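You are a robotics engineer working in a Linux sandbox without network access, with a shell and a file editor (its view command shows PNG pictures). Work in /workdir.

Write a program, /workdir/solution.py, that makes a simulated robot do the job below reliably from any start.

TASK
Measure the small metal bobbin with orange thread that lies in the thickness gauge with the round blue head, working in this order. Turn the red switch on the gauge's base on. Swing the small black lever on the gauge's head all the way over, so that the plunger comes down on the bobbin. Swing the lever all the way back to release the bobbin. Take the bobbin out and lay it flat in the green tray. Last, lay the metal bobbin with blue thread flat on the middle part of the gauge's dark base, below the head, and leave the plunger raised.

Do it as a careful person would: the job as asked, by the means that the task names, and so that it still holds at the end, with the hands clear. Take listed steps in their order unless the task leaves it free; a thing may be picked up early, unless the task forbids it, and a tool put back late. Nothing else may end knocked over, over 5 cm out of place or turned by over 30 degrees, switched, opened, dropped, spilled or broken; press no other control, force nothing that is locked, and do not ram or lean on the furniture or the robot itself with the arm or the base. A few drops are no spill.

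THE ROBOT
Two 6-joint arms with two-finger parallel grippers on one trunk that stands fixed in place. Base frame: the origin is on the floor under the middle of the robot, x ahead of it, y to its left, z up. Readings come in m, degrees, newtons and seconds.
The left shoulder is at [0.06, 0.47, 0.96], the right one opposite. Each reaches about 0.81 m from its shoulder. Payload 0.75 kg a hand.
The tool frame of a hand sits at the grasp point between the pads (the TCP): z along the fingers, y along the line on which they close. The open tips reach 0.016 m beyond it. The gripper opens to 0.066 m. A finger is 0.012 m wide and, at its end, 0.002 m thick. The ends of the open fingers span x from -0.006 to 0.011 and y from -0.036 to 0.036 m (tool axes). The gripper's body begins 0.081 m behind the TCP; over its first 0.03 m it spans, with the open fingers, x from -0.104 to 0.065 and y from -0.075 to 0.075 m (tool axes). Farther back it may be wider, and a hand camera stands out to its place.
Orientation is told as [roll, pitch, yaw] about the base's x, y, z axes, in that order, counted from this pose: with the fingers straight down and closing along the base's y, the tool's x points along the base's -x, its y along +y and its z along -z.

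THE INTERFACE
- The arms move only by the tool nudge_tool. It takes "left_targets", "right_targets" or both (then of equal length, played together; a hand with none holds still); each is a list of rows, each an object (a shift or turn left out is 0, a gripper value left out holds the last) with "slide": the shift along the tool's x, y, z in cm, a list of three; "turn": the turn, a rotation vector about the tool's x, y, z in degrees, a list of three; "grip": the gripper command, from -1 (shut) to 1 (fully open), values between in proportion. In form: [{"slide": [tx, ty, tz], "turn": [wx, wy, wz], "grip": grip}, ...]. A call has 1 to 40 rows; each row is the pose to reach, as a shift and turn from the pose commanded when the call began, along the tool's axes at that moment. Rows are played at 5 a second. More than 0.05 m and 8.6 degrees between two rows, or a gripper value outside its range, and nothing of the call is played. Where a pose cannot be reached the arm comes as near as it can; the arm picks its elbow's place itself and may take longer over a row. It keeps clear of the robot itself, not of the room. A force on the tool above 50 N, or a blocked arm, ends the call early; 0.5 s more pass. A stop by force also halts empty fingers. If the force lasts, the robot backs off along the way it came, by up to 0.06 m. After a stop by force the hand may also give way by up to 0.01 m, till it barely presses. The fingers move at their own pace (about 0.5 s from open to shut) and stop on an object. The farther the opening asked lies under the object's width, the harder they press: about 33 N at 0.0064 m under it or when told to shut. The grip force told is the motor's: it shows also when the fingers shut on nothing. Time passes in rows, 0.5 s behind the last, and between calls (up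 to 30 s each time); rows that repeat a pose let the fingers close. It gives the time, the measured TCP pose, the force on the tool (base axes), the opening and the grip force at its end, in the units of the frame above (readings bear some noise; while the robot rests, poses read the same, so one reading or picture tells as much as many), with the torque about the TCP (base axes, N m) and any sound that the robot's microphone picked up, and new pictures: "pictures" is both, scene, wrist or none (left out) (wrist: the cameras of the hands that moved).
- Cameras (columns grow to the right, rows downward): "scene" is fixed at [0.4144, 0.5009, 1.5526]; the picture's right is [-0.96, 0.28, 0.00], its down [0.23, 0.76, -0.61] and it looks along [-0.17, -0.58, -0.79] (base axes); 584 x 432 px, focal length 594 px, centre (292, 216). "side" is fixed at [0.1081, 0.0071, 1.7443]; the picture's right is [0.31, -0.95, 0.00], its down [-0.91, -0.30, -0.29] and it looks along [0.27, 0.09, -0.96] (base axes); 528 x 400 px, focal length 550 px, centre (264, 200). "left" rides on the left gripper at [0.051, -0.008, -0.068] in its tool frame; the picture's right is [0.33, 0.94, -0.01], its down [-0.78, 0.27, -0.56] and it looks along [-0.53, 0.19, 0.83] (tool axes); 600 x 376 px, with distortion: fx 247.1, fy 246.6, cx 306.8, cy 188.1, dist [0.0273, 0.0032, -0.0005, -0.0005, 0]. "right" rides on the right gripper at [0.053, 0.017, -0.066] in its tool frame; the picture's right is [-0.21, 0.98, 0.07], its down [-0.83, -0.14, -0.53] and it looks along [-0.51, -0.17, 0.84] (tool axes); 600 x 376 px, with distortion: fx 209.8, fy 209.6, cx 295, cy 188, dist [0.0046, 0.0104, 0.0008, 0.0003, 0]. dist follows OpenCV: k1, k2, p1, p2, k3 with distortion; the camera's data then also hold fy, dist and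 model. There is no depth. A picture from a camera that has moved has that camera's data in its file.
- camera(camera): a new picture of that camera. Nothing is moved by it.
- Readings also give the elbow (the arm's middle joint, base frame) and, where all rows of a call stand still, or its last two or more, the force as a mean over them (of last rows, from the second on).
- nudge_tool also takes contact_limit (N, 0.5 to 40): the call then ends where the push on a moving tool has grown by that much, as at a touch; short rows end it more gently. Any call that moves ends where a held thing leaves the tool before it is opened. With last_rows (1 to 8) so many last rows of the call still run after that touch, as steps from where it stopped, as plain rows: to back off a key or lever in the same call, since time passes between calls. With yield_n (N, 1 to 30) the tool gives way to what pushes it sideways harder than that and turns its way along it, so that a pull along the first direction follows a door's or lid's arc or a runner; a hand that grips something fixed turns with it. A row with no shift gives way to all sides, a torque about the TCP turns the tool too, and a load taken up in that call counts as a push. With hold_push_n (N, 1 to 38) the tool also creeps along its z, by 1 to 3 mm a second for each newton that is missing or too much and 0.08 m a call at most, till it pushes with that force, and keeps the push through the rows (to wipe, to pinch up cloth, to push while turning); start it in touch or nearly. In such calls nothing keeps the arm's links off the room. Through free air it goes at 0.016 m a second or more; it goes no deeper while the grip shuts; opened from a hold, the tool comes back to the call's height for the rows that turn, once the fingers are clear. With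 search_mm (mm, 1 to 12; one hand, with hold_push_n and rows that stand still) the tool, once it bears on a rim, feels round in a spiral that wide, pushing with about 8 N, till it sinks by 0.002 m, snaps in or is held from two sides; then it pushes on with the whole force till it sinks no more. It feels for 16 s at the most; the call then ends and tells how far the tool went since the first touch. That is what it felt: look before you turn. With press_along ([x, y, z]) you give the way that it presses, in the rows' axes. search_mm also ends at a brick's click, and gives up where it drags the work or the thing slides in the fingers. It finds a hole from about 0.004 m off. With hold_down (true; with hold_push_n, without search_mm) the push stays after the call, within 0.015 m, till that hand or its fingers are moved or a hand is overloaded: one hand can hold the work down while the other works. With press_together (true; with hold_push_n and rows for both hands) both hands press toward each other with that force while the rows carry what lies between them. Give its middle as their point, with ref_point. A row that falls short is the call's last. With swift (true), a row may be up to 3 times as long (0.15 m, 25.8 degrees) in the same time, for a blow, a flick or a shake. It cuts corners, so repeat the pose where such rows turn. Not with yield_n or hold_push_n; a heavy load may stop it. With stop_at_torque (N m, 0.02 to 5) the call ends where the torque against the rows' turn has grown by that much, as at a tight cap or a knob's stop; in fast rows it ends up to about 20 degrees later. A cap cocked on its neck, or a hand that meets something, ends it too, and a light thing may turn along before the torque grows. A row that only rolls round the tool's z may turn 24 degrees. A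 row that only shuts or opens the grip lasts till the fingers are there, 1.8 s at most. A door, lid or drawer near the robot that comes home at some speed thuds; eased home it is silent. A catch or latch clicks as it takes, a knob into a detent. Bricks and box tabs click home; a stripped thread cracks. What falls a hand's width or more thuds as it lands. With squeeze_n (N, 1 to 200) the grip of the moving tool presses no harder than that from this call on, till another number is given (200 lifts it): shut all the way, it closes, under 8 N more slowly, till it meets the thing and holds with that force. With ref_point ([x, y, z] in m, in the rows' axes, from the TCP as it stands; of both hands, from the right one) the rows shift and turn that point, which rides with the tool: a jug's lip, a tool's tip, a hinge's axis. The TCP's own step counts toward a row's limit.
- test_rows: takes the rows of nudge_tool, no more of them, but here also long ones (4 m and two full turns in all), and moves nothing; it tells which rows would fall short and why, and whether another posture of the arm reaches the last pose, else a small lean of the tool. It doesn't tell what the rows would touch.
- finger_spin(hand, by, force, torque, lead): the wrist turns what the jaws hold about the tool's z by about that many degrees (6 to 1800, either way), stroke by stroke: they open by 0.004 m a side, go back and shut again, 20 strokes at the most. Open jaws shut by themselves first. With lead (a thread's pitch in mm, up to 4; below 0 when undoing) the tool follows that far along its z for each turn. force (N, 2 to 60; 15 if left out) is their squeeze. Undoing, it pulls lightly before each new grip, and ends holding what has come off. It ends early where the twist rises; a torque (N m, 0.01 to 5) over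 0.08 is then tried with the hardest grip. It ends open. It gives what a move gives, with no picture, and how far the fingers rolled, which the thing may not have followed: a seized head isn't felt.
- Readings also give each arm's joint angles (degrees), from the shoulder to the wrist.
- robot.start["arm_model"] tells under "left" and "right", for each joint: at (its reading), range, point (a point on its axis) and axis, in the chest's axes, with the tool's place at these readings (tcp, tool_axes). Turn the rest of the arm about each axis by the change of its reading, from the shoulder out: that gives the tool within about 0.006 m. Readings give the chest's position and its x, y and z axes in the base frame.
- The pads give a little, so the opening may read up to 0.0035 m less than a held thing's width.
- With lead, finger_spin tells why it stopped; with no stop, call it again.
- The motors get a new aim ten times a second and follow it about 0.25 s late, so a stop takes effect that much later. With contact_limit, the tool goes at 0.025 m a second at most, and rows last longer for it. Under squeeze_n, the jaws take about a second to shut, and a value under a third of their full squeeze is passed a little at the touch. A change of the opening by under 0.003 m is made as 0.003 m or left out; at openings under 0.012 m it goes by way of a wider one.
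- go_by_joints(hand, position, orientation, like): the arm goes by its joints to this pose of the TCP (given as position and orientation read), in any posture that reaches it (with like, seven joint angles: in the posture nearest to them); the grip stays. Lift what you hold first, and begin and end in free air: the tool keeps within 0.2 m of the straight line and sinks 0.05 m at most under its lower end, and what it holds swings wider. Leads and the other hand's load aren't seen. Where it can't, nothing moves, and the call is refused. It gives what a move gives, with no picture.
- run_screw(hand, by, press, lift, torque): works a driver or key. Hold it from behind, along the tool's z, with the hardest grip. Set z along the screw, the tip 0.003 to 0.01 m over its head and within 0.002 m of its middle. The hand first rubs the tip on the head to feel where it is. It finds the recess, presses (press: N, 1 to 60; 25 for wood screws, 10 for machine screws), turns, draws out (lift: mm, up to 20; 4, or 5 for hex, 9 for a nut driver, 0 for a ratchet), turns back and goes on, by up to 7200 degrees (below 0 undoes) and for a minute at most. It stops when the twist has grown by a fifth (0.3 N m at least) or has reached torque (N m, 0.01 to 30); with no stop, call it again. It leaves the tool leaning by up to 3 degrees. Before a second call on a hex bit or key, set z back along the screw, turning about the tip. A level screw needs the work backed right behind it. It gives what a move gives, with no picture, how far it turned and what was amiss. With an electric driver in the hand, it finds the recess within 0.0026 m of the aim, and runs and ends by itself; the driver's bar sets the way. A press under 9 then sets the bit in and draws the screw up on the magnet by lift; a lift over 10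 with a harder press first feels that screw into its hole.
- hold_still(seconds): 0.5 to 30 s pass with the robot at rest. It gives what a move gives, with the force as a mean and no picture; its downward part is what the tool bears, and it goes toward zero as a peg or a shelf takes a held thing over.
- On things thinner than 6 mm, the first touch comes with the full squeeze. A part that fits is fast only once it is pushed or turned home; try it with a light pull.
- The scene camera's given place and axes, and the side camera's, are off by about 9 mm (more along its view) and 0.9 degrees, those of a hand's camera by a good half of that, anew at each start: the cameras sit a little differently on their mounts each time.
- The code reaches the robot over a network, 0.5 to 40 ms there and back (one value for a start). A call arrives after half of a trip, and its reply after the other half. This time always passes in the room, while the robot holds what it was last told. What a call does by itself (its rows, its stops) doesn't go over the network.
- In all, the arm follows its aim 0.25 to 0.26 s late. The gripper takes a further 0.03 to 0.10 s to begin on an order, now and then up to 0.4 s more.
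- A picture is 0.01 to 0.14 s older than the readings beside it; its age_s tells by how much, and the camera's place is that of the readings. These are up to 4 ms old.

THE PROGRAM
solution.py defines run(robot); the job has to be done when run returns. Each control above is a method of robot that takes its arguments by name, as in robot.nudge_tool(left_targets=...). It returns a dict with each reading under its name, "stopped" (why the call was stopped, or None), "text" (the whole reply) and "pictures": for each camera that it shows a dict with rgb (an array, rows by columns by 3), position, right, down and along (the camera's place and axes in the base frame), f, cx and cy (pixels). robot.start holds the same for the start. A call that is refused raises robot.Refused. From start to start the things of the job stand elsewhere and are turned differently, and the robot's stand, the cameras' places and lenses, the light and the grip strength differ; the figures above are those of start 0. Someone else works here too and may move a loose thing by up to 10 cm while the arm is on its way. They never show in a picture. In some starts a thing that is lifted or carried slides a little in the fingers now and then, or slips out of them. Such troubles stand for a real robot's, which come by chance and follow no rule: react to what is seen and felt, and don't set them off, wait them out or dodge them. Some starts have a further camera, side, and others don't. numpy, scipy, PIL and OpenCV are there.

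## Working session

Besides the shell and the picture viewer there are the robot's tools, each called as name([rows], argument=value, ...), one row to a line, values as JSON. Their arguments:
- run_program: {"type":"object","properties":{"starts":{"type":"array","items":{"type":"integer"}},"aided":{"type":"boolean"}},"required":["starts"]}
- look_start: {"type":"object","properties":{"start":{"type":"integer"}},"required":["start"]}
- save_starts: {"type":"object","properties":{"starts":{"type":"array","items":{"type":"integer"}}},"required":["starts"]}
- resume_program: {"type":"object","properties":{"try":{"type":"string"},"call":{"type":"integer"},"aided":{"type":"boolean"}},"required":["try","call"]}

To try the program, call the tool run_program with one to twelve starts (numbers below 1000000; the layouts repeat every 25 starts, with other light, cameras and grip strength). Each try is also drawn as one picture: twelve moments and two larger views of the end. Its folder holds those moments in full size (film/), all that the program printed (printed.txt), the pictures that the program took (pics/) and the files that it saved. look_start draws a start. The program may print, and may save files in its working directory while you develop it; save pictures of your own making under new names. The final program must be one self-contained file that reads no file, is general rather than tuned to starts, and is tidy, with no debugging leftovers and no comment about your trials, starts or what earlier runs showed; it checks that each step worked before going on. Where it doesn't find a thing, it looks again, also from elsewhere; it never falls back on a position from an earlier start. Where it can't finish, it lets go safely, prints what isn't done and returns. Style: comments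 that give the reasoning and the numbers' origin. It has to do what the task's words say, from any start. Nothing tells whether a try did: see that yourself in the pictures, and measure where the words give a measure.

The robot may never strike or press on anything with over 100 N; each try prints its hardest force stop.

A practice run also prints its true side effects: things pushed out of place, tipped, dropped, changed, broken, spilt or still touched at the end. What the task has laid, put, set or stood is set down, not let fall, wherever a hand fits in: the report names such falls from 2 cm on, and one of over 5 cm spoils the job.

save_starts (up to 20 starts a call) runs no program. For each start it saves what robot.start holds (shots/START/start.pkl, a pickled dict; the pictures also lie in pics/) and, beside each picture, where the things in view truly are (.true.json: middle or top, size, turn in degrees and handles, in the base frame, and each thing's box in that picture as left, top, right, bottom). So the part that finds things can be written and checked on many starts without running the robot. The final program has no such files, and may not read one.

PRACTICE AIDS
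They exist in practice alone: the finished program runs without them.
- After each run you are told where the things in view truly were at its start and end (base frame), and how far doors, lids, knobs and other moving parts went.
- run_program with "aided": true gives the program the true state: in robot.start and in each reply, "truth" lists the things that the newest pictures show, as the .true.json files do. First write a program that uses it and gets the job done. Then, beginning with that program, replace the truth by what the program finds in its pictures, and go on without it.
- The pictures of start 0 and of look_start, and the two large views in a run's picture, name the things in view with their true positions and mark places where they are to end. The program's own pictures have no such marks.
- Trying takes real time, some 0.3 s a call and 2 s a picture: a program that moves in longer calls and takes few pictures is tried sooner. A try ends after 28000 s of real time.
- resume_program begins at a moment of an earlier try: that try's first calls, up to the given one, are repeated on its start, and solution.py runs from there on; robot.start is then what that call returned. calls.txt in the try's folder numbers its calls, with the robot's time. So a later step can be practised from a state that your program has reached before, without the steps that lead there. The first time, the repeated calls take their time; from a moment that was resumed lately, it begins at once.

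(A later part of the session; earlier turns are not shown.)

```bash
cd /workdir && ls && wc -l src/* && cat build.sh && cat dev_fault.py
```

```text
build.sh
cal2.py
cal3.py
dbg.py
dev.py
dev_far.py
dev_fault.py
ed.py
lib.py
lint.py
mkset.py
mont.py
old
ov.py
par.sh
pics
pv.py
replay.py
runs
shots
solution.py
src
start0
t_bob.py
t_cmd.py
t_cue.py
t_find.py
t_hand.py
t_lag.py
t_lag2.py
t_lev.py
t_log.py
t_move.py
t_moved.py
t_ov.py
t_plan.py
t_pry.py
t_thread.py
t_why.py
t_x.py
tab.py
  234 src/a_shapes.py
  755 src/b_vision.py
  314 src/c_arm.py
  324 src/d_plan.py
  409 src/e_job.py
 2036 total
#!/bin/bash
# usage: build.sh [dev-file]
cd /workdir; cat src/[a-e]_*.py > lib.py; cp lib.py solution.py
for f in "$@"; do cat $f >> solution.py; done
python3 -c "import ast;ast.parse(open('solution.py').read())"
python3 lint.py
Job.work_control = lambda *a: None
_F = {}
_init = Job.__init__
def _init2(j, robot):
    _init(j, robot); rng = _F["rng"] = np.random.default_rng(int(np.asarray(robot.start["pictures"]["scene"]["rgb"]).sum())); _F["job"] = j
    _F["orange"], _F["blue"] = rng.integers(8, 55, 2); _F["tray"] = _F["move"] = True
Job.__init__ = _init2
_send = Arm.send
def _send2(a, commands, opening=None, **o):
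    h = _F["job"].hold
    if h and opening is None and _F[h.name] > 0:
        n = _F[h.name]; _F[h.name] -= len(commands)
        if _F[h.name] <= 0:
            _send(a, commands[:n]); _p("FAULT slip", h.name, _F["job"].scene.within("gauge", a.pose()[0]) / MM)
            _send(a, [a.command] * 3, 0.026); _send(a, [a.command] * 3, 0.0); a.command = None
            raise Setback("held thing left the tool")
    else: pass
    _send(a, commands, opening, **o)
Arm.send = _send2
def _shift(sc, thing):
    rng = _F["rng"]; at = sc.belief.index[thing]; old = sc.belief.mean.copy()
    for _ in range(200):
        a = rng.uniform(0, 6.3); d = rng.uniform(0.04, 0.1); sc.belief.mean = old.copy(); sc.belief.mean[at[:2]] += d * np.cos(a), d * np.sin(a)
        o, ax, k = sc.frame(thing); P = o + k * sc.parts[thing][0].points @ ax.T; x = sc.within("gauge", P)[:, 0]
        if Solids(sc.placed_parts(["gauge"])).distances(P).min() > 0.015 and -0.17 < x.min() and x.max() < (0.15 if thing == "tray" else 0.03): break
    _p("FAULT moved", thing, round(d * 1000), round(a / DEG))
_pick = Job.pick_up
def _pick2(j, name, *a):
    if name == "orange" and _F.pop("tray", 0): _F["later"] = True
    if name == "blue" and _F.pop("move", 0): _shift(j.scene, "blue")
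    _pick(j, name, *a)
    if _F.pop("later", 0): _shift(j.scene, "tray")
Job.pick_up = _pick2
```

```bash
cd /workdir && cat src/a_shapes.py && sed -n 1,330p src/b_vision.py
```

```text
"""Measure a bobbin in the thickness gauge, put it in the tray and load the next one.

The arms lie millimetres and degrees from where they are read, while the parts are only a
centimetre across. So the program keeps one Kalman filter over the places of the things and the
errors of the arms and cameras, and feeds it with the outlines of the things in each picture.
Every step picks the arm and hand attitude with the most room, looks from close by, acts, and
looks again to see that it worked.

Lengths are in metres and angles in radians; shapes are written in millimetres.
"""
import itertools
from collections import namedtuple
from functools import cache, partial

import cv2
import numpy as np
from scipy.spatial import ConvexHull
from scipy.spatial.transform import Rotation

MM = 1e-3
DEG = np.pi / 180
UP = np.array([0.0, 0.0, 1.0])
FINGERS_DOWN = np.diag([-1.0, 1.0, -1.0])  # the tool's axes at roll = pitch = yaw = 0


class Setback(Exception):
    """An attempt did not go as planned; the step may look again and start over."""


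# ---------------------------------------------------------------------------------- geometry

def rot_x(angle):
    c, s = np.cos(angle), np.sin(angle)
    return np.array([[1, 0, 0], [0, c, -s], [0, s, c]])


def rot_y(angle):
    c, s = np.cos(angle), np.sin(angle)
    return np.array([[c, 0, s], [0, 1, 0], [-s, 0, c]])


def rot_z(angle):
    c, s = np.cos(angle), np.sin(angle)
    return np.array([[c, -s, 0], [s, c, 0], [0, 0, 1]])


def rotation(vector):
    return cv2.Rodrigues(np.array(vector, float))[0]


def rotation_vector(matrix):
    return Rotation.from_matrix(matrix).as_rotvec()


def length(vector):
    return float(np.linalg.norm(vector))


def attitude(heading, tilt, roll=np.pi):
    """Tool axes for fingers that lean from straight down by `tilt` and point toward `heading`.

    Rolled by half a turn, the hand has its camera on top, looking down on the work.
    """
    return rot_z(heading) @ rot_y(-tilt) @ FINGERS_DOWN @ rot_z(roll)


def box(low, high, radius=0.0):
    """Corner points of a box, its edges rounded by `radius`."""
    signs = np.array(list(itertools.product((-1, 1), repeat=3)))
    corners = np.where(signs < 0, np.add(low, radius), np.subtract(high, radius))
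    if not radius:
        return corners
    fan = np.array(list(itertools.product((0.0, 1.0), repeat=3))[1:])
    fan /= np.linalg.norm(fan, axis=1, keepdims=True)
    return (corners[:, None] + radius * signs[:, None] * fan).reshape(-1, 3)


def rings(x, y, radius, *heights, sides=24):
    """Level circles round (x, y): one height makes a disc, two make a cylinder."""
    turn = np.linspace(0, 2 * np.pi, sides, endpoint=False)
    circle = np.c_[x + radius * np.cos(turn), y + radius * np.sin(turn)]
    return np.vstack([np.c_[circle, np.full(sides, height)] for height in heights])


def box_skin(low, high, spacing):
    """A grid of points over the faces of a box."""
    ticks = [np.linspace(a, b, int(np.ceil((b - a) / spacing)) + 1) for a, b in zip(low, high)]
    grid = np.array(list(itertools.product(*ticks)))
    return grid[np.any((grid == low) | (grid == high), axis=1)]


# ------------------------------------------------------------------------------------ shapes

class Part:
    """A convex piece of a thing; its base, floor or body bears the thing's own name.

    cue: weights on log(red, green, blue) whose sum is higher inside its outline than outside;
         ratios of colours hold up under any brightness. A part with no cue is not looked for.
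    painted_on: for a flat mark, the name of the part that carries it.
    true_above: the outline is the real one only above this z (mm).
    """

    def __init__(self, name, points, cue=None, painted_on=None, true_above=-np.inf):
        self.name = name
        self.points = np.asarray(points, float) * MM
        self.cue = cue
        self.painted_on = painted_on
        self.true_above = true_above * MM
        self.planes = None
        if painted_on is None:
            self.planes = np.unique(ConvexHull(self.points).equations.round(6), axis=0)


GREY, BLUE, RED, GREEN = (-1.8, 0, 1.3), (-1, 0, 1), (1, -1, 0), (-1, 1.2, -0.2)
LIGHT, DARK, ANY_CHANGE = (0.3, 0.4, 0.2), (-0.4, -0.4, -0.2), (0, 0, 0)

# The shapes were measured by fitting outlines to hand-camera pictures. All things scale with the
# workplace, by a size factor near 1 that the filter estimates. The gauge's frame has its origin
# on top of the base under the plunger, x toward the column, y toward the lever and z up.
BENCH_LEVEL = -30 * MM
HEAD_CENTRE = np.array([0, 0, 145.3]) * MM
BASE_CENTRE, BASE_HALF = np.array([25, 0, 0]) * MM, np.array([75, 60]) * MM
GAUGE = [
    Part("gauge", box((-50, -60, -30), (100, 60, 0), 3.5), GREY),
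    Part("head", rings(0, 145.3, 35.9, -11.7, 11.6, sides=40)[:, [2, 0, 1]], BLUE),
    Part("bezel", box((-15, -23, 146), (-11, 23, 168.5))),
    Part("display", box((-15, -20.2, 149.1), (-15, 20.2, 165.4)), LIGHT, painted_on="bezel"),
    Part("column", rings(75.3, 0, 8.9, 0, 200, sides=16)),
    Part("bracket", box((8, -11, 94), (90, 11, 122))),
    Part("stem", rings(0, 0, 4.5, 70, 112, sides=8)),
    Part("plunger", rings(0, 0, 2.7, 20, 70, sides=8)),
    Part("shoe", rings(0, 0, 5.5, 19.8, 23, sides=12)),
    Part("collar", rings(-25, -40, 7.7, 0, 7.8, sides=16), RED),
]

# The job's things stand on the strip of bench between its front edge and the gauge's back.
# Behind that, other people's tools stand ever higher, and the hands keep out.
STRIP_FRONT, STRIP_BACK = -200 * MM, 160 * MM
BENCH = [Part("bench", box((-200, -1500, -100), (900, 1500, -30))),
         Part("low tools", box((150, -1500, -30), (900, 1500, 50))),
         Part("high tools", box((240, -1500, -30), (900, 1500, 450)))]

# The switch is a blade on the collar; its white mark points at OFF or, a quarter turn clockwise,
# at ON. Angles count from the gauge's x.
SWITCH_PIVOT = np.array([-25, -40, 0]) * MM
SWITCH_OFF, SWITCH_ON = 45 * DEG, -45 * DEG
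SWITCH = [Part("blade", box((-8, -5, 3), (8, 5, 23.5), 2.5), RED, true_above=11)]
SWITCH_MARK = np.array([(radius, 0, 24.2) for radius in (3, 4, 5, 6, 7)]) * MM

# The lever turns about the gauge's y: level and pointing to the front it lets the plunger down.
LEVER_PIVOT = np.array([0, 46.2, 145]) * MM
LEVER_LENGTH = 49.5 * MM
LEVER_OVER, LEVER_BACK = 0.0, 70 * DEG
LEVER = [Part("lever", box((-49.5, -3.6, -3.2), (0, 3.6, 3.2), 1.5), DARK)]

# The tray's frame is on the bench under its middle. Its outline is that of a solid block, but a
# hand or a line of sight meets only its walls and floor.
TRAY_FLOOR, TRAY_HEIGHT = 4 * MM, 40 * MM
TRAY_INSIDE = np.array([64.5, 94.5]) * MM
TRAY_GRID = np.array(list(itertools.product(range(-60, 61, 24), range(-90, 91, 30), (2, 40)))) * MM
TRAY = [
    Part("wall", np.vstack([rings(x, y, radius, height, sides=16)
                            for x in np.linspace(-61, 61, 4) for y in np.linspace(-91, 91, 5)
                            for radius, height in ((5.2, 1.5), (8.1, 39.6))]),
         GREEN, painted_on="tray"),
    Part("tray", box((-66, -96, 0), (66, 96, 4))),
] + [Part("wall", box(low, high)) for low, high in [
    ((-70, -100, 0), (-64, 100, 40)), ((64, -100, 0), (70, 100, 40)),
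    ((-70, -100, 0), (70, -94, 40)), ((-70, 94, 0), (70, 100, 40))]]

# A bobbin's frame is at its middle, z along its bore. The flange mirrors the lamps and may look
# anything from white to dark grey; the bore is always darker.
BOBBIN_RADIUS, BOBBIN_HEIGHT = 10.3 * MM, 9.2 * MM


def bobbin_parts(name):
    return [Part(name, rings(0, 0, 10.3, -4.6, 4.6, sides=16)),
            Part("flange", rings(0, 0, 10.3, 4.6), ANY_CHANGE, painted_on=name),
            Part("bore", rings(0, 0, 2.9, 4.6), DARK, painted_on=name)]


# All hand poses in this program are those of the middle between the fingers' ends, which lies
# here in the tool's frame. A finger's end is an edge 10 mm long.
TIP = np.array([3, 0, 15]) * MM
TIP_HALF_WIDTH = 5 * MM


def finger_section(opening, side, back):
    """Corners (mm from the tip) of a finger's cross-section `back` mm behind its end.

    The fingers are wedges up to 62 mm from the end, and toe in, so that they pinch with the ends.
    """
    taper = min(back, 62)
    return np.array([[x, side * (opening / MM / 2 + y), -back]
                     for x in (4.9 + 0.207 * taper, -4.9 - 0.356 * taper)
                     for y in (-0.08 + 0.098 * taper, 1.98 + 0.428 * taper)])


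def finger_parts(opening):
    """The fingers as their own camera sees them: wedges, and a bulge from 36 mm back."""
    parts = []
    for side in (1, -1):
        end, neck, root = (finger_section(opening, side, back) for back in (0, 36, 62))
        parts.append(Part(f"finger {side}", np.vstack([end, root]), DARK, true_above=-33))
        parts.append(Part("bulge", np.vstack([neck + (2, 0, 0), root + (12, 0, 0)])))
    return parts


@cache
def finger_skin(opening):
    """Points on both fingers, densest near the ends, where they pass the plunger."""
    points = []
    for side in (1, -1):
        for back in (0, 3, 6, 9, 12, 15, 19, 23, 28, 34, 41, 50, 62, 78):
            a, b, c, d = finger_section(opening, side, back)
            points += [a, b, c, d, (a + b) / 2, (c + d) / 2, (a + c) / 2, (b + d) / 2]
    return np.array(points) * MM


# The rest of the hand, after the data sheet and pictures: finger rail, wrist, and the housing
# that stands out on the side away from the hand camera.
HAND_SKIN = np.vstack([
    box_skin((-28, -75, -105), (32, 75, -81), 14),
    box_skin((-32, -32, -220), (45, 32, -105), 24),
    box_skin((-60, -12, -140), (-32, 12, -112), 15),
    box_skin((-21, -21, -20), (21, 21, 12), 14) @ rot_y(25 * DEG).T + (-80, 0, -103),
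]) * MM - TIP
CAMERA_SKIN = box_skin((-11, -11, -24), (11, 11, 0), 8) * MM  # in the camera's axes

# The robot's own deck, the shoulder mounts on it and the parked right arm.
ROBOT = [Part("deck", box((-300, -602, 788), (172, 602, 835))),
         Part("parked arm", box((-150, -560, 1080), (330, -380, 1420))),
         Part("mount", rings(60, -470, 77, 833, 982, sides=8)),
         Part("mount", rings(60, 470, 77, 833, 982, sides=8))]


# --------------------------------------------------------------------------------- the filter

class Belief:
    """Mean and covariance of all unknowns, in named groups."""

    def __init__(self):
        self.mean = np.zeros(0)
        self.cov = np.zeros((0, 0))
        self.index = {}

    def __getitem__(self, name):
        return self.mean[self.index[name]]

    def spread(self, name):
        return np.sqrt(self.cov.diagonal()[self.index[name]])

    def reset(self, name, mean, spread):
        """Start a group afresh; `spread` holds standard deviations or a whole covariance."""
        if name not in self.index:
            self.index[name] = len(self.mean) + np.arange(len(spread))
            self.mean = np.pad(self.mean, (0, len(spread)))
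            self.cov = np.pad(self.cov, (0, len(spread)))
        at = self.index[name]
        self.mean[at] = mean
        self.cov[at, :] = self.cov[:, at] = 0
        self.cov[np.ix_(at, at)] = spread if np.ndim(spread) == 2 else np.diag(np.square(spread))

    def loosen(self, name, spread, keep=1.0):
        """Let a group drift by `spread`, keeping that share of its value."""
        at = self.index[name]
        self.mean[at] *= keep
        self.cov[at, :] *= keep
        self.cov[:, at] *= keep
        self.cov[at, at] += np.square(spread)

    def save(self):
        return self.mean.copy(), self.cov.copy(), dict(self.index)

    def restore(self, saved):
        self.mean, self.cov, self.index = saved[0].copy(), saved[1].copy(), dict(saved[2])


# ----------------------------------------------------------------------------------- pictures

def camera_pose(picture):
    axes = np.array([picture["right"], picture["down"], picture["along"]], float).T
    return np.array(picture["position"], float), Rotation.from_matrix(axes).as_matrix()


def sample(image, pixels):
    """The image's values at a two-dimensional array of (column, row) places."""
    pixels = pixels.astype(np.float32)
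    return cv2.remap(image, pixels[..., 0], pixels[..., 1], cv2.INTER_LINEAR,
                     borderMode=cv2.BORDER_REPLICATE)


def cue_step(difference, cues):
    """How well differences of log colour (inside less outside) bear out the points' cues."""
    return np.where(cues.any(axis=-1), (difference * cues).sum(axis=-1),
                    np.linalg.norm(difference, axis=-1))


def is_green(colours):
    red, green, blue = np.moveaxis(colours, -1, 0)
    return (green - red > 0.18) & (green - blue > 0.12)


def is_wood(colours):
    """Warm, but paler than the switch or the thread, and lighter than the fingers."""
    red, green, blue = np.moveaxis(colours, -1, 0)
    return (np.abs(red - green - 0.2) < 0.17) & (red - blue > 0.3) & (red > np.log(115))


def is_thread(name, colours):
    """Bluer than the gauge's head, or between the colours of the wood and of the switch."""
    red, green, blue = np.moveaxis(colours, -1, 0)
    if name == "blue":
        return (blue - red > 0.3) & (blue - green > 0.2)
    return (np.abs(red - green - 0.68) < 0.27) & (green - blue > 0.1)


def peaks(image, spacing, least, count):
    """(column, row) of the highest local maxima of an image."""
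    top = cv2.dilate(image, np.ones((2 * spacing + 1,) * 2, np.uint8))
    rows, columns = np.nonzero((image >= top) & (image > least))
    order = np.argsort(-image[rows, columns])[:count]
    return np.c_[columns[order], rows[order]]


class View:
    """One picture with its lens. A fixed camera's pose is the given one plus an unknown error."""

    def __init__(self, belief, name, picture):
        self.belief = belief
        self.name = name
        self.unknowns = [f"{name} camera"]
        self.given_pose = camera_pose(picture)
        self.fingers = []
        self.rgb = np.asarray(picture["rgb"], np.float32)
        self.log = np.log(self.rgb + 15)  # the offset keeps the grain of dark pixels small
        self.focal = np.array([picture["f"], picture.get("fy", picture["f"])])
        self.centre = np.array([picture["cx"], picture["cy"]]) - 0.5
        self.distortion = np.array(picture.get("dist", np.zeros(5)), float)
        self.blurs = {}

    def pose(self):
        place, axes = self.given_pose
        error = self.belief[f"{self.name} camera"]
        return place + axes @ error[:3], axes @ rotation(error[3:])

    def lens(self, flat):
        """Pixels of directions (x / z, y / z), by OpenCV's model."""
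        x, y = flat[..., 0], flat[..., 1]
        k1, k2, p1, p2, k3 = self.distortion
        r2 = np.minimum(x * x + y * y, 4)  # the polynomial holds only within the picture
        gain = 1 + r2 * (k1 + r2 * (k2 + r2 * k3))
        bent = np.stack([x * gain + 2 * p1 * x * y + p2 * (r2 + 2 * x * x),
                         y * gain + p1 * (r2 + 2 * y * y) + 2 * p2 * x * y], axis=-1)
        return bent * self.focal + self.centre

    def project(self, points):
        place, axes = self.pose()
        local = (points - place) @ axes
        return self.lens(np.clip(local[..., :2] / np.maximum(local[..., 2:], MM), -20, 20))

    def on_level(self, pixel, height):
        """Where a pixel's line of sight meets a level plane; None if it does not, nearby."""
        flat = (pixel - self.centre) / self.focal
        for _ in range(6):
            flat = flat + 0.8 * (pixel - self.lens(flat)) / self.focal
        place, axes = self.pose()
        ray = axes @ np.append(flat, 1)
        depth = (height - place[2]) / (ray[2] + 1e-9)
        return place + depth * ray if 0.03 < depth < 2.5 else None

    def span(self, width, place):
        """About how many pixels a width takes up at this place."""
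        return width * self.focal[0] / length(place - self.pose()[0])

    def shows(self, pixels, border=4):
        limit = np.array(self.rgb.shape[1::-1]) - 1 - border
        return np.all((pixels > border) & (pixels < limit), axis=-1)

    def blurred(self, width):
        if width not in self.blurs:
            self.blurs[width] = cv2.GaussianBlur(self.log, (0, 0), width / 2)
        return self.blurs[width]

    def contrast(self, pixels, outline, width):
        """For each trial placing of an outline, how much of it lies on the right kind of edge."""
        image, across = self.blurred(width), width * outline.normals
        difference = sample(image, pixels - across) - sample(image, pixels + across)
        return np.clip(cue_step(difference, outline.cues), -0.5, 0.5).mean(axis=1)

    def edges(self, outline, reach):
        """How far along its normal each outline point's edge lies, and whether there is one.

        The colour cue chooses among the edges in reach; the steepest change places it finely.
        """
        offsets = np.arange(-reach - 3, reach + 3.1, 0.5)
        lines = outline.pixels[:, None] + offsets[:, None] * outline.normals[:, None]
        along = (outline.normals[:, ::-1] * (1, -1))[:, None]
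        colours = sum(sample(self.rgb, lines + shift * along) for shift in (-1, 0, 1)) / 3
        slope = cv2.blur(np.linalg.norm(np.gradient(colours, axis=1), axis=2), (3, 1))
        logs = np.log(colours + 15)
        difference = (logs[:, :-10] + logs[:, 2:-8] - logs[:, 8:-2] - logs[:, 10:]) / 2
        step = cue_step(difference, outline.cues[:, None])
        offsets, before, here, after = offsets[5:-5], slope[:, 4:-6], slope[:, 5:-5], slope[:, 6:-4]
        merit = (here >= after) * (here > before) * (step > 0.2) * step * np.sqrt(here)
        merit = merit * np.exp(-0.7 * (offsets / reach) ** 2)
        best = np.arange(len(merit)), merit.argmax(axis=1)
        curve = np.minimum(before[best] - 2 * here[best] + after[best], -1e-6)
        fine = np.clip(0.25 * (before[best] - after[best]) / curve, -0.5, 0.5)
        return offsets[best[1]] + fine, merit[best] > 0


class HandView(View):
    """A hand camera's picture: its pose follows from the joints, and the fingers are in it."""

    def __init__(self, arm, picture):
        super().__init__(arm.belief, arm.name, picture)
        self.arm = arm
        self.unknowns = arm.unknowns
        self.joints = arm.joints_of_camera(self.given_pose)
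        self.fingers = finger_parts(arm.opening)

    def hand_pose(self):
        return self.arm.true_pose(self.joints)

    def pose(self):
        place, axes = self.hand_pose()
        offset, turn = self.arm.camera_mount()
        return place + axes @ offset, axes @ turn


class Outline:
    """The visible points on a thing's outline: in its own frame and in the picture."""

    def __init__(self, pieces):
        self.points, self.pixels, self.normals, self.cues, self.parts = (
            np.concatenate(column) for column in zip(*pieces))

    def __len__(self):
        return len(self.points)


class Solids:
    """Convex parts placed in the base frame, for distances and lines of sight."""

    def __init__(self, placed_parts):
        self.names, planes = [], []
        for part, (origin, axes, size) in placed_parts:
            if part.planes is not None:
                normals = part.planes[:, :3] @ axes.T
                planes.append(np.c_[normals, size * part.planes[:, 3] - normals @ origin])
                self.names.append(part.name)
        self.names = np.array(self.names)
        self.starts = np.cumsum([0] + [len(group) for group in planes[:-1]])
        self.planes = np.vstack(planes).astype(np.float32)

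    def above_planes(self, points):
        return self.planes[:, :3] @ points.T.astype(np.float32) + self.planes[:, 3:]

    def distances(self, points):
        """Solids by points: the height over the farthest face, never more than the distance."""
        return np.maximum.reduceat(self.above_planes(points), self.starts)

    def hide(self, eye, points, margin, but=()):
        """Which points lie behind a solid grown by `margin`, as seen from the eye."""
        near, far = self.above_planes(eye[None]) - margin, self.above_planes(points) - margin
        crossing = near / np.where(near == far, -1e-9, near - far)
        enters = np.maximum.reduceat(np.where(far < near, crossing, 0), self.starts)
        leaves = np.minimum.reduceat(np.where(far < near, 1, crossing), self.starts)
        blocked = np.maximum(enters, 0) < np.minimum(leaves, 1)
        return blocked[~np.isin(self.names, but)].any(axis=0)


def silhouette(view, part, frame):
    """Points every few pixels round a convex part's outline, with their outward normals."""
    origin, axes, size = frame
    eye, eye_axes = view.pose()
    local = (origin + size * part.points @ axes.T - eye) @ eye_axes
    ahead = local[:, 2] > 15 * MM
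    corners, depth = part.points[ahead], local[ahead, 2]
    flat = local[ahead, :2] / depth[:, None] * view.focal
    if len(flat) < 3 or min(cv2.minAreaRect(flat.astype(np.float32))[1]) < 3:
        return np.zeros((0, 3)), np.zeros((0, 2))  # edges so close together blur into one
    first = cv2.convexHull(flat.astype(np.float32), returnPoints=False)[:, 0]
    second = np.roll(first, -1)
    sides = flat[second] - flat[first]
    spans = np.linalg.norm(sides, axis=1) + 1e-9
    ends = np.cumsum(spans)
    stations = np.linspace(0, ends[-1], max(10, int(ends[-1] / 2.5)), endpoint=False)
    side = np.searchsorted(ends, stations, side="right")
    share = 1 - (ends[side] - stations) / spans[side]
    a, b = first[side], second[side]
    share = share * depth[a] / (share * depth[a] + (1 - share) * depth[b])  # undo the perspective
    points = corners[a] + share[:, None] * (corners[b] - corners[a])
    normals = (sides / spans[:, None])[side, ::-1] * (1, -1)
    real = points[:, 2] > part.true_above
    if part.name == "gauge":
        # Seen at a glancing angle, a side of the base mirrors the bench, so that the edge that
        # shows is not the side's foot but its top.
        sight, outward = (eye - origin) @ axes / size - points, points - BASE_CENTRE
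        wall = np.arange(len(points)), (np.abs(outward[:, :2]) - BASE_HALF).argmax(axis=1)
        facing = (sight * np.sign(outward))[wall] / np.linalg.norm(sight, axis=1)
        points[(facing < 0.18) & (points[:, 2] < -26 * MM), 2] = -3 * MM
        real = (facing > 0.3) | (points[:, 2] > -4 * MM)
    return points[real], normals[real]


# ---------------------------------------------------------------------------------- the scene

class Scene:
    """What is known of the things, and how a picture adds to it."""

    def __init__(self):
        self.belief = Belief()
        self.random = np.random.default_rng(0)
        self.parts = {"gauge": GAUGE, "switch": SWITCH, "lever": LEVER, "tray": TRAY,
                      "orange": bobbin_parts("orange"), "blue": bobbin_parts("blue")}
        self.located = set()
        self.lost = {"gauge", "tray"}  # not found yet, or no longer where they were located
        self.bench = None  # the gauge's place and heading when first found
        self.rests_at = {}  # for each bobbin the level of what it lies on, in the gauge's frame
        self.on_rim = {}  # for a bobbin that stands on its rim, the heading of its bore
        self.belief.reset("switch", SWITCH_OFF, [5 * DEG])
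        self.belief.reset("lever", LEVER_BACK, [5 * DEG])

    @property
    def size(self):
        return self.belief["gauge"][4]

    @property
    def heading(self):
        return self.belief["gauge"][3]

    def from_gauge(self, point):
        return self.belief["gauge"][:3] + self.size * rot_z(self.heading) @ point

    def height(self, level):
        return self.belief["gauge"][2] + self.size * level

    def frame(self, thing, view=None):
        """(origin, axes, size) of a thing in the base frame."""
        if thing == "fingers":
            return *view.hand_pose(), 1.0
        if thing == "bench":
            return np.append(self.bench[:2], self.height(0)), rot_z(self.bench[3]), self.size
        state, axes = self.belief[thing], rot_z(self.heading)
        if thing == "gauge":
            origin = state[:3]
        elif thing == "switch":
            origin, axes = self.from_gauge(SWITCH_PIVOT), axes @ rot_z(state[0])
        elif thing == "lever":
            origin, axes = self.from_gauge(LEVER_PIVOT), axes @ rot_y(state[0])
        elif thing == "tray":
            origin, axes = np.append(state[:2], self.height(BENCH_LEVEL)), rot_z(state[2])
        elif thing in self.on_rim:
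            origin = np.append(state[:2], self.height(self.rests_at[thing] + BOBBIN_RADIUS))
            axes = rot_z(self.on_rim[thing]) @ rot_y(np.pi / 2)
        else:
            origin = np.append(state[:2], self.height(self.rests_at[thing] + BOBBIN_HEIGHT / 2))
        return origin, axes, self.size

    def within(self, thing, points):
        """Points of the base frame in a thing's own frame, at size 1."""
        origin, axes, size = self.frame(thing)
```

```bash
cd /workdir && sed -n 330,755p src/b_vision.py
```

```text
        origin, axes, size = self.frame(thing)
        return (points - origin) @ axes / size

    def placed_parts(self, things, view=None):
        placed = []
        for thing in sorted(things):
            frame = self.frame(thing, view)
            parts = view.fingers if thing == "fingers" else self.parts[thing]
            placed += [(part, frame) for part in parts]
        return placed

    def sight_blockers(self, view):
        return Solids(self.placed_parts(self.located | ({"fingers"} if view.fingers else set()),
                                        view))

    def pixels(self, view, thing, points):
        origin, axes, size = self.frame(thing, view)
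        return view.project(origin + size * points @ axes.T)

    def outline(self, view, thing):
        """Where the picture should show the thing's edges; None if too little of it is in view."""
        eye = view.pose()[0]
        blockers = None if thing == "fingers" else self.sight_blockers(view)
        pieces = []
        for part, (origin, axes, size) in self.placed_parts([thing], view):
            if part.cue is None:
                continue
            points, normals = silhouette(view, part, (origin, axes, size))
            placed = origin + size * points @ axes.T
            pixels = view.project(placed)
            keep = np.flatnonzero(view.shows(pixels))
            keep = keep[::len(keep) // 100 + 1]
            if len(keep) and blockers:
                two_pixels = min(2 / view.span(1, placed[keep[0]]), 2.5 * MM)
                own = [part.name, part.painted_on or part.name]
                keep = keep[~blockers.hide(eye, placed[keep], two_pixels, but=own)]
            if len(keep) >= 4:
                pieces.append((points[keep], pixels[keep], normals[keep],
                               np.tile(part.cue, (len(keep), 1)), np.full(len(keep), part.name)))
        return Outline(pieces) if sum(len(piece[0]) for piece in pieces) >= 10 else None

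    def likeness(self, view, thing, width):
        """A quick score for the thing lying just where it is believed to."""
        outline = self.outline(view, thing)
        if outline is None:
            return 0.0
        return view.contrast(outline.pixels[None], outline, width)[0] * np.sqrt(len(outline))

    def sensitivity(self, view, thing, outline, at):
        """How the outline's pixels move with each unknown: points by 2 by unknowns."""
        columns = []
        for i in at:
            value = self.belief.mean[i]
            self.belief.mean[i] += 1e-5
            columns.append((self.pixels(view, thing, outline.points) - outline.pixels) / 1e-5)
            self.belief.mean[i] = value
        return np.stack(columns, axis=-1)

    def rough_step(self, view, outline, slopes, cov):
        """The change of the unknowns, within their spread, that lays the outline on the picture.

        Random trials are narrowed down round by round, on an ever sharper picture.
        """
        values, vectors = np.linalg.eigh(cov)
        root = vectors * np.sqrt(np.maximum(values, 0))
        _, shifts, ways = np.linalg.svd(slopes.reshape(-1, len(cov)) @ root, full_matrices=False)
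        shifts = shifts / np.sqrt(len(outline))
        if shifts[0] < 1.5:
            return np.zeros(len(cov))
        modes = root @ ways[shifts > 0.5].T
        moves = slopes @ modes
        best, spread = np.zeros(modes.shape[1]), np.full(modes.shape[1], 1.3)
        extent = np.ptp(outline.pixels, axis=0).min()
        for width in (6, 4, 3, 2):
            trials = best + spread * self.random.standard_normal((250 * len(best), len(best)))
            trials[0] = best
            pixels = outline.pixels + np.moveaxis(moves @ trials.T, -1, 0)
            score = view.contrast(pixels, outline, int(np.clip(extent / 10, 2, width)))
            leaders = trials[np.argsort(0.002 * (trials ** 2).sum(axis=1) - score)[:20]]
            best, spread = leaders[0], leaders.std(axis=0) + 0.1 * spread
        return modes @ best

    def fit(self, view, thing, needed=0.6):
        """Update the belief from the thing's outline in a picture.

        Gives the share of the outline that was found, or None if the thing is out of view.
        Under the `needed` share the belief stays as it was.
        """
        belief = self.belief
        outline = self.outline(view, thing)
        if outline is None:
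            return None
        names = [f"{view.name} camera"] if thing == "fingers" else view.unknowns + ["gauge", thing]
        at = np.unique(np.concatenate([belief.index[name] for name in names]))
        prior, cov = belief.mean.copy(), belief.cov[np.ix_(at, at)]
        slopes = self.sensitivity(view, thing, outline, at)
        belief.mean[at] += self.rough_step(view, outline, slopes, cov)
        for reach in (5, 3, 2):
            outline = self.outline(view, thing)
            if outline is None:
                belief.mean = prior
                return None
            slopes = np.einsum("nk,nkj->nj", outline.normals,
                               self.sensitivity(view, thing, outline, at))
            miss, found = view.edges(outline, reach)
            surprise = miss + slopes @ (belief.mean - prior)[at]
            # An edge is good to half a pixel, but neighbours err alike: a part counts as 12 points.
            _, part, counts = np.unique(outline.parts, return_inverse=True, return_counts=True)
            # The tray's shape is known less well than the others.
            trust = found * np.minimum(1, 12 / counts[part]) / (2 if thing == "tray" else 0.5) ** 2
            for _ in range(4):
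                weighted = slopes.T * trust / (1 + (miss / (0.45 * reach)) ** 2) ** 2
                information = weighted @ slopes
                gain = belief.cov[:, at] @ np.linalg.inv(np.eye(len(at)) + information @ cov)
                change = gain @ weighted @ surprise
                miss = surprise - slopes @ change[at]
            belief.mean = prior + change
        hits = found & (np.abs(miss) < 1.2)
        share = float(np.average(hits, weights=np.minimum(1, 40 / counts[part])))
        if share < needed:
            belief.mean = prior
        else:
            shrunk = belief.cov - gain @ information @ belief.cov[at]
            belief.cov = (shrunk + shrunk.T) / 2
        return share

    def doubt_gauge(self):
        """The gauge stands loose: a hand at its controls may have shifted it."""
        self.belief.loosen("gauge", (5 * MM, 5 * MM, 0, 3 * DEG, 0))

    def track_gauge(self, view):
        """Whether the gauge is found about where it should be; None if little of it is in view.

        If nothing nearby fits better, half its outline will do: seen from below, the head's
        glossy rim mirrors the ceiling and does not show.
        """
        before = self.belief.save()
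        for shifted, needed in ((False, 0.6), (True, 0.6), (False, 0.45)):
            if shifted:
                if len(self.outline(view, "gauge") or ()) < 40:
                    return None
                self.doubt_gauge()
            if (self.fit(view, "gauge", needed) or 0) >= needed:
                return True
            self.belief.restore(before)
        return False

    def mask(self, view, thing, parts):
        """The pixels that these parts of a thing should cover."""
        mask = np.zeros(view.rgb.shape[:2], np.uint8)
        for part in parts:
            corners = self.pixels(view, thing, part.points).round().astype(np.int32)
            cv2.fillConvexPoly(mask, cv2.convexHull(corners), 1)
        return mask > 0

    def tray_misfit(self, view):
        """The share of the tray's picture that is wrong: wood in its outline, its green outside."""
        clear = ~self.mask(view, "fingers", view.fingers)  # they mirror the tray
        inside = self.mask(view, "tray", TRAY[:1]) & clear
        _, patches = cv2.connectedComponents((is_green(view.blurred(2)) & clear).astype(np.uint8))
        green = np.isin(patches, patches[inside]) & (patches > 0)
        wrong = np.where(inside, is_wood(view.blurred(2)), green)
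        # A sliver of the tray proves nothing: count 50 square centimetres more as right.
        sliver = view.span(0.07, self.frame("tray")[0]) ** 2
        return wrong.sum() / ((inside | green).sum() + sliver)

    def track_tray(self, view):
        """Follow the tray, and look for it anew if someone has moved it."""
        self.belief.loosen("tray", (3 * MM, 3 * MM, 1.5 * DEG))
        self.fit(view, "tray")
        if self.tray_misfit(view) > 0.08:
            self.lost.add("tray")
        if "tray" in self.lost:
            self.find_tray([view])

    def fit_best(self, views, thing, guesses, needed):
        """Fit the thing from each guess (view, mean, spread); keep what the pictures bear out."""
        start, best, best_support = self.belief.save(), None, 0.0
        for first, mean, spread in guesses:
            self.belief.reset(thing, mean, spread)
            support = self.fit(first, thing, needed) or 0.0
            if support >= needed:
                shares = [self.fit(view, thing, needed) for view in views if view is not first]
                support += sum(share for share in shares if share and share >= needed)
                if support > best_support:
                    best, best_support = self.belief.save(), support
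            self.belief.restore(start)
        if best:
            self.belief.restore(best)
        return best is not None

    def most_alike(self, thing, guesses, width, count):
        """The guesses (view, mean, spread) that look best at a glance."""
        start, scores = self.belief.save(), []
        for view, mean, spread in guesses:
            self.belief.reset(thing, mean, spread)
            scores.append(self.likeness(view, thing, width))
        self.belief.restore(start)
        return [guesses[i] for i in np.argsort(scores)[::-1][:count]]

    def find_gauge(self, views):
        """Look for the gauge anywhere: try each blue patch as its head."""
        # One picture does not tell size from distance. As a first guess, a workbench is about
        # 0.8 m high times the size of the workplace; further pictures measure both.
        base_top, sizes, doubt = 0.8 - BENCH_LEVEL, (0.93, 1.0, 1.07), 0.04
        if "gauge" in self.located:
            base_top, sizes = self.height(0) / self.size, [self.size]
            doubt = self.belief.spread("gauge")[4]
        head_level = base_top + HEAD_CENTRE[2]
        guesses = []
        for view in views:
            red, green, blue = np.moveaxis(view.blurred(2), -1, 0)
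            patches = ((blue - red > 0.25) & (green - red > 0.1) & (blue - green > -0.05))
            for pixel in peaks(cv2.GaussianBlur(patches.astype(np.float32), (0, 0), 7), 8, 0.2, 8):
                for size in sizes:
                    head = view.on_level(pixel, size * head_level)
                    if head is None or head[0] < 0.1 or length(head[:2]) > 1.4:
                        continue
                    sight = head - view.pose()[0]
                    sight *= head_level / min(sight[2], -0.1)
                    linked = doubt * np.array([*sight[:2], base_top, 0, 1])
                    spread = np.outer(linked, linked) + np.diag(
                        np.square([0.01, 0.01, 0.3 * doubt, 12 * DEG, doubt / 8]))
                    guesses += [(view, (*head[:2], size * base_top, heading * DEG, size), spread)
                                for heading in range(-80, 81, 20)]
        known, self.located = self.located, self.located | {"gauge", "switch", "lever"}
        if self.fit_best(views, "gauge", self.most_alike("gauge", guesses, 6, 6), 0.6):
            self.lost.discard("gauge")
            self.bench = self.belief["gauge"] if self.bench is None else self.bench
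        else:
            self.located = known

    def tray_cover(self, view, placings):
        """For each (x, y, turn) of the tray: the shares of it that look green, and like wood."""
        x, y, z = self.size * TRAY_GRID.T
        flat = placings[:, :1] + 1j * placings[:, 1:2] + np.exp(1j * placings[:, 2:]) * (x + 1j * y)
        pixels = view.project(np.stack(np.broadcast_arrays(
            flat.real, flat.imag, self.height(BENCH_LEVEL) + z), axis=-1))
        colours, shown = sample(view.blurred(2), pixels), view.shows(pixels)
        return (is_green(colours) & shown).mean(axis=1), (is_wood(colours) & shown).mean(axis=1)

    def find_tray(self, views):
        """Look for the tray anywhere on the bench: lay it over each large green patch."""
        shifts = np.array(list(itertools.product(np.arange(-0.06, 0.061, 0.012), repeat=2)))
        guesses = []
        for view in views:
            patches = is_green(view.blurred(2)).astype(np.uint8)
            _, _, stats, centres = cv2.connectedComponentsWithStats(patches)
            for area, pixel in zip(stats[1:, cv2.CC_STAT_AREA], centres[1:]):
                middle = view.on_level(pixel, self.height(BENCH_LEVEL + TRAY_HEIGHT / 2))
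                if (middle is None or length(middle - self.frame("bench")[0]) > 0.6
                        or area < view.span(0.07, middle) ** 2):
                    continue
                placings = np.array([(*place, turn) for place in middle[:2] + shifts
                                     for turn in np.arange(0, 180, 10) * DEG])
                green, wood = self.tray_cover(view, placings)
                best = np.argmax(green - 2 * wood)
                if green[best] > 0.6 and wood[best] < 0.08:
                    guesses.append((view, placings[best], (0.012, 0.012, 6 * DEG)))
        known, self.located = self.located, self.located | {"tray"}
        if self.fit_best(views, "tray", guesses, 0.55):
            self.lost.discard("tray")
        else:
            self.located = known

    def read_lever(self, view):
        """The lever's angle, tried over its whole travel; None if it is not seen."""
        guesses = [(view, angle, [6 * DEG]) for angle in np.linspace(LEVER_OVER, LEVER_BACK, 19)]
        if not self.fit_best([view], "lever", self.most_alike("lever", guesses, 2, 2), 0.5):
            return None
        return float(self.belief["lever"][0])

    def read_switch(self, view):
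        """The switch's angle by its white mark on the red blade; None if that is not seen."""
        angles = np.arange(SWITCH_ON - 15 * DEG, SWITCH_OFF + 15 * DEG, DEG)
        origin, axes, size = self.frame("gauge")

        def line(aside):
            turned = np.array([(SWITCH_MARK + (0, aside, 0)) @ rot_z(angle).T for angle in angles])
            return origin + size * (SWITCH_PIVOT + turned) @ axes.T

        mark, left, right = (sample(view.log, view.project(line(aside * MM))).mean(axis=1)
                             for aside in (0, 2.8, -2.8))
        whiteness = (mark - (left + right) / 2)[:, 1] * ((left + right) @ RED > 0.6)
        best = whiteness.argmax()
        hidden = self.sight_blockers(view).hide(view.pose()[0], line(0)[best], MM, but=["blade"])
        if whiteness[best] < 0.25 or hidden.any():
            return None
        angle = np.average(angles, weights=np.maximum(whiteness - 0.6 * whiteness[best], 0))
        self.belief.reset("switch", angle, [3 * DEG])
        return float(angle)

    def support(self, place):
        """What a bobbin at this place would lie on, and the level of that in the gauge's frame."""
        if np.all(np.abs(self.within("gauge", place) - BASE_CENTRE)[:2] < BASE_HALF):
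            return "gauge", 0.0
        if "tray" in self.located and np.all(np.abs(self.within("tray", place)[:2]) < TRAY_INSIDE):
            return "tray", BENCH_LEVEL + TRAY_FLOOR
        return "bench", BENCH_LEVEL

    def discs(self, view, centre, radius, level):
        """(merit, place) of even discs with a dark middle, of a bobbin's size, round a centre.

        The picture is redrawn as seen from above, so that one set of rings suits all places.
        """
        cell = 1.2 * MM
        ticks = np.arange(-radius, radius, cell * self.size)
        grid = np.stack(np.broadcast_arrays(centre[0] + ticks, centre[1] + ticks[:, None],
                                            self.height(level + BOBBIN_HEIGHT)), axis=-1)
        pixels = view.project(grid)
        plan = sample(view.log, pixels)
        distance = np.hypot(*np.mgrid[-12:13, -12:13]) * cell / MM

        def ring(image, inner, outer):
            kernel = ((distance >= inner) & (distance < outer)).astype(np.float32)
            return cv2.filter2D(image, -1, kernel / kernel.sum())

        flange = ring(plan, 5, 8.3)
        uneven = np.sqrt(np.abs(ring(plan ** 2, 5, 8.3) - flange ** 2).mean(axis=2))
        bore = (flange - ring(plan, 0, 2)).mean(axis=2)
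        # A harmonic mean is high only if the disc stands out on every side, unlike a screw hole.
        soft = cv2.blur(plan, (3, 3))
        rim = 8 / sum(1 / (0.03 + np.linalg.norm(flange - np.roll(soft, shift, (0, 1)), axis=2))
                      for shift in rings(0, 0, 11, 0, sides=8)[:, :2].round().astype(int))
        merit = np.clip(bore, 0, 0.25) * np.minimum(rim, 0.6) / (uneven + 0.06) * view.shows(pixels)
        return [(merit[row, column], grid[row, column]) for column, row in peaks(merit, 6, 0.15, 8)]

    def has_room_for(self, name, view, place, level):
        """Whether a bobbin seen at this place could rest there, on that level."""
        others = [self.frame(other)[0] for other in self.located & {"orange", "blue"} - {name}]
        gauge = Solids(self.placed_parts(["gauge"]))
        return (abs(self.support(place)[1] - level) < 10 * MM
                and STRIP_FRONT < self.within("bench", place)[0] < STRIP_BACK
                and not gauge.hide(view.pose()[0], place[None], -3 * MM)[0]
                and all(length((place - other)[:2]) > 18 * MM for other in others))

    def bobbin_spots(self, name, views, centre, radius):
        """Places within `radius` of a centre where the bobbin may lie, the likeliest first."""
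        spots = [(merit, place) for view in views for level in (0.0, BENCH_LEVEL)
                 for merit, place in self.discs(view, centre, radius + 15 * MM, level)
                 if length((place - centre)[:2]) < radius
                 and self.has_room_for(name, view, place, level)]
        return [place for _, place in sorted(spots, key=lambda spot: -spot[0])]

    def expect_bobbin(self, name, place):
        self.rests_at[name] = self.support(place)[1]
        self.located.add(name)
        self.on_rim.pop(name, None)
        self.belief.reset(name, place[:2], [5 * MM] * 2)

    def thread_colour(self, view, name):
        """The colour of the thread on the bobbin's near side; None if it cannot be told."""
        middle, eye = self.frame(name)[0], view.pose()[0]
        toward = (eye - middle) * (1, 1, 0) / length((eye - middle)[:2])
        outward = np.array([rot_z(turn * DEG) @ toward for turn in range(-30, 31, 10)])
        outward *= self.size * BOBBIN_RADIUS
        top = middle + self.size * BOBBIN_HEIGHT / 2 * UP
        thread, rim, flange = (view.project(points) for points in
                               (middle + outward, top + outward, top + 0.65 * outward))
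        hidden = self.sight_blockers(view).hide(eye, middle + outward, MM, but=[name])
        if length((thread - rim)[3]) < 2 or hidden.mean() > 0.4 or not view.shows(thread).all():
            return None
        # The steel is grey, so comparing with it takes out the camera's colour cast.
        tint = np.median(sample(view.log, thread[None]) - sample(view.log, flange[None]), axis=1)
        red, green, blue = tint[0]
        if blue - red > 0.07 and blue - green > 0.1:  # in the flange's shade it is nearly black
            return "blue"
        return "orange" if red - blue > 0.35 and red - green > 0.2 else None

    def band_fit(self, view, thread, near):
        """(merit, middle, heading) of the upright band near a place that best covers the thread."""
        ticks = np.arange(-9, 9.1, 1.5) * MM
        middles = np.array([near + (x, y, 0) for x in ticks for y in ticks])
        fits = []
        for heading in np.arange(0, 180, 6) * DEG:
            bore = rot_z(heading)[:, 0]
            facing = np.cross(bore, np.cross(view.pose()[0] - near, bore))
            facing *= self.size * BOBBIN_RADIUS / length(facing)
            arc = np.array([rotation(turn * DEG * bore) @ facing for turn in range(-75, 76, 15)])
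            on, off = (
                sum(sample(thread, view.project(middles[:, None] + arc + side * along * bore))
                    for side in (-1, 1)).mean(axis=1) / 2 for along in (2.7 * MM, 5.5 * MM))
            fits += zip(on - off, middles, itertools.repeat(heading))
        return max(fits, key=lambda fit: fit[0])

    def find_on_rim(self, name, view, centre, radius):
        """After a fall a bobbin may stand on its rim; its flanges then mirror the ground."""
        thread = is_thread(name, view.log)
        _, _, stats, pixels = cv2.connectedComponentsWithStats(thread.astype(np.uint8))
        for pixel in pixels[1:][stats[1:, cv2.CC_STAT_AREA] > 30]:
            for level in (0.0, BENCH_LEVEL + TRAY_FLOOR, BENCH_LEVEL):
                near = view.on_level(pixel, self.height(level + BOBBIN_RADIUS))
                if (near is None or length((near - centre)[:2]) > radius
                        or self.support(near)[1] != level
                        or not self.has_room_for(name, view, near, level)):
                    continue
                merit, middle, heading = self.band_fit(view, thread.astype(np.float32), near)
                if merit > 0.7:
                    self.expect_bobbin(name, middle)
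                    self.on_rim[name] = heading
                    return True
        return False

    def find_bobbin(self, name, view, centre, radius):
        """Look from close by for the bobbin with thread of this colour.

        From straight above only the flange shows, and from the side only the thread; either will
        do only where the bobbin was just seen.
        """
        belief = self.belief.save()
        rests_at, on_rim, located = dict(self.rests_at), dict(self.on_rim), set(self.located)
        for place in self.bobbin_spots(name, [view], centre, radius)[:4]:
            known = name in located - set(on_rim) and length((place - centre)[:2]) < 25 * MM
            self.expect_bobbin(name, place)
            if (self.fit(view, name) or 0) >= 0.6:
                colour = self.thread_colour(view, name)
                if colour == name or (known and colour is None):
                    return True
            self.belief.restore(belief)
        self.rests_at, self.on_rim, self.located = rests_at, on_rim, located
        sight = view.pose()[0] - centre
        if (name in located - set(on_rim) and sight[2] < 0.3 * length(sight)
                and self.thread_colour(view, name) == name):
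            return True
        located.discard(name)
        return self.find_on_rim(name, view, centre, radius)
```

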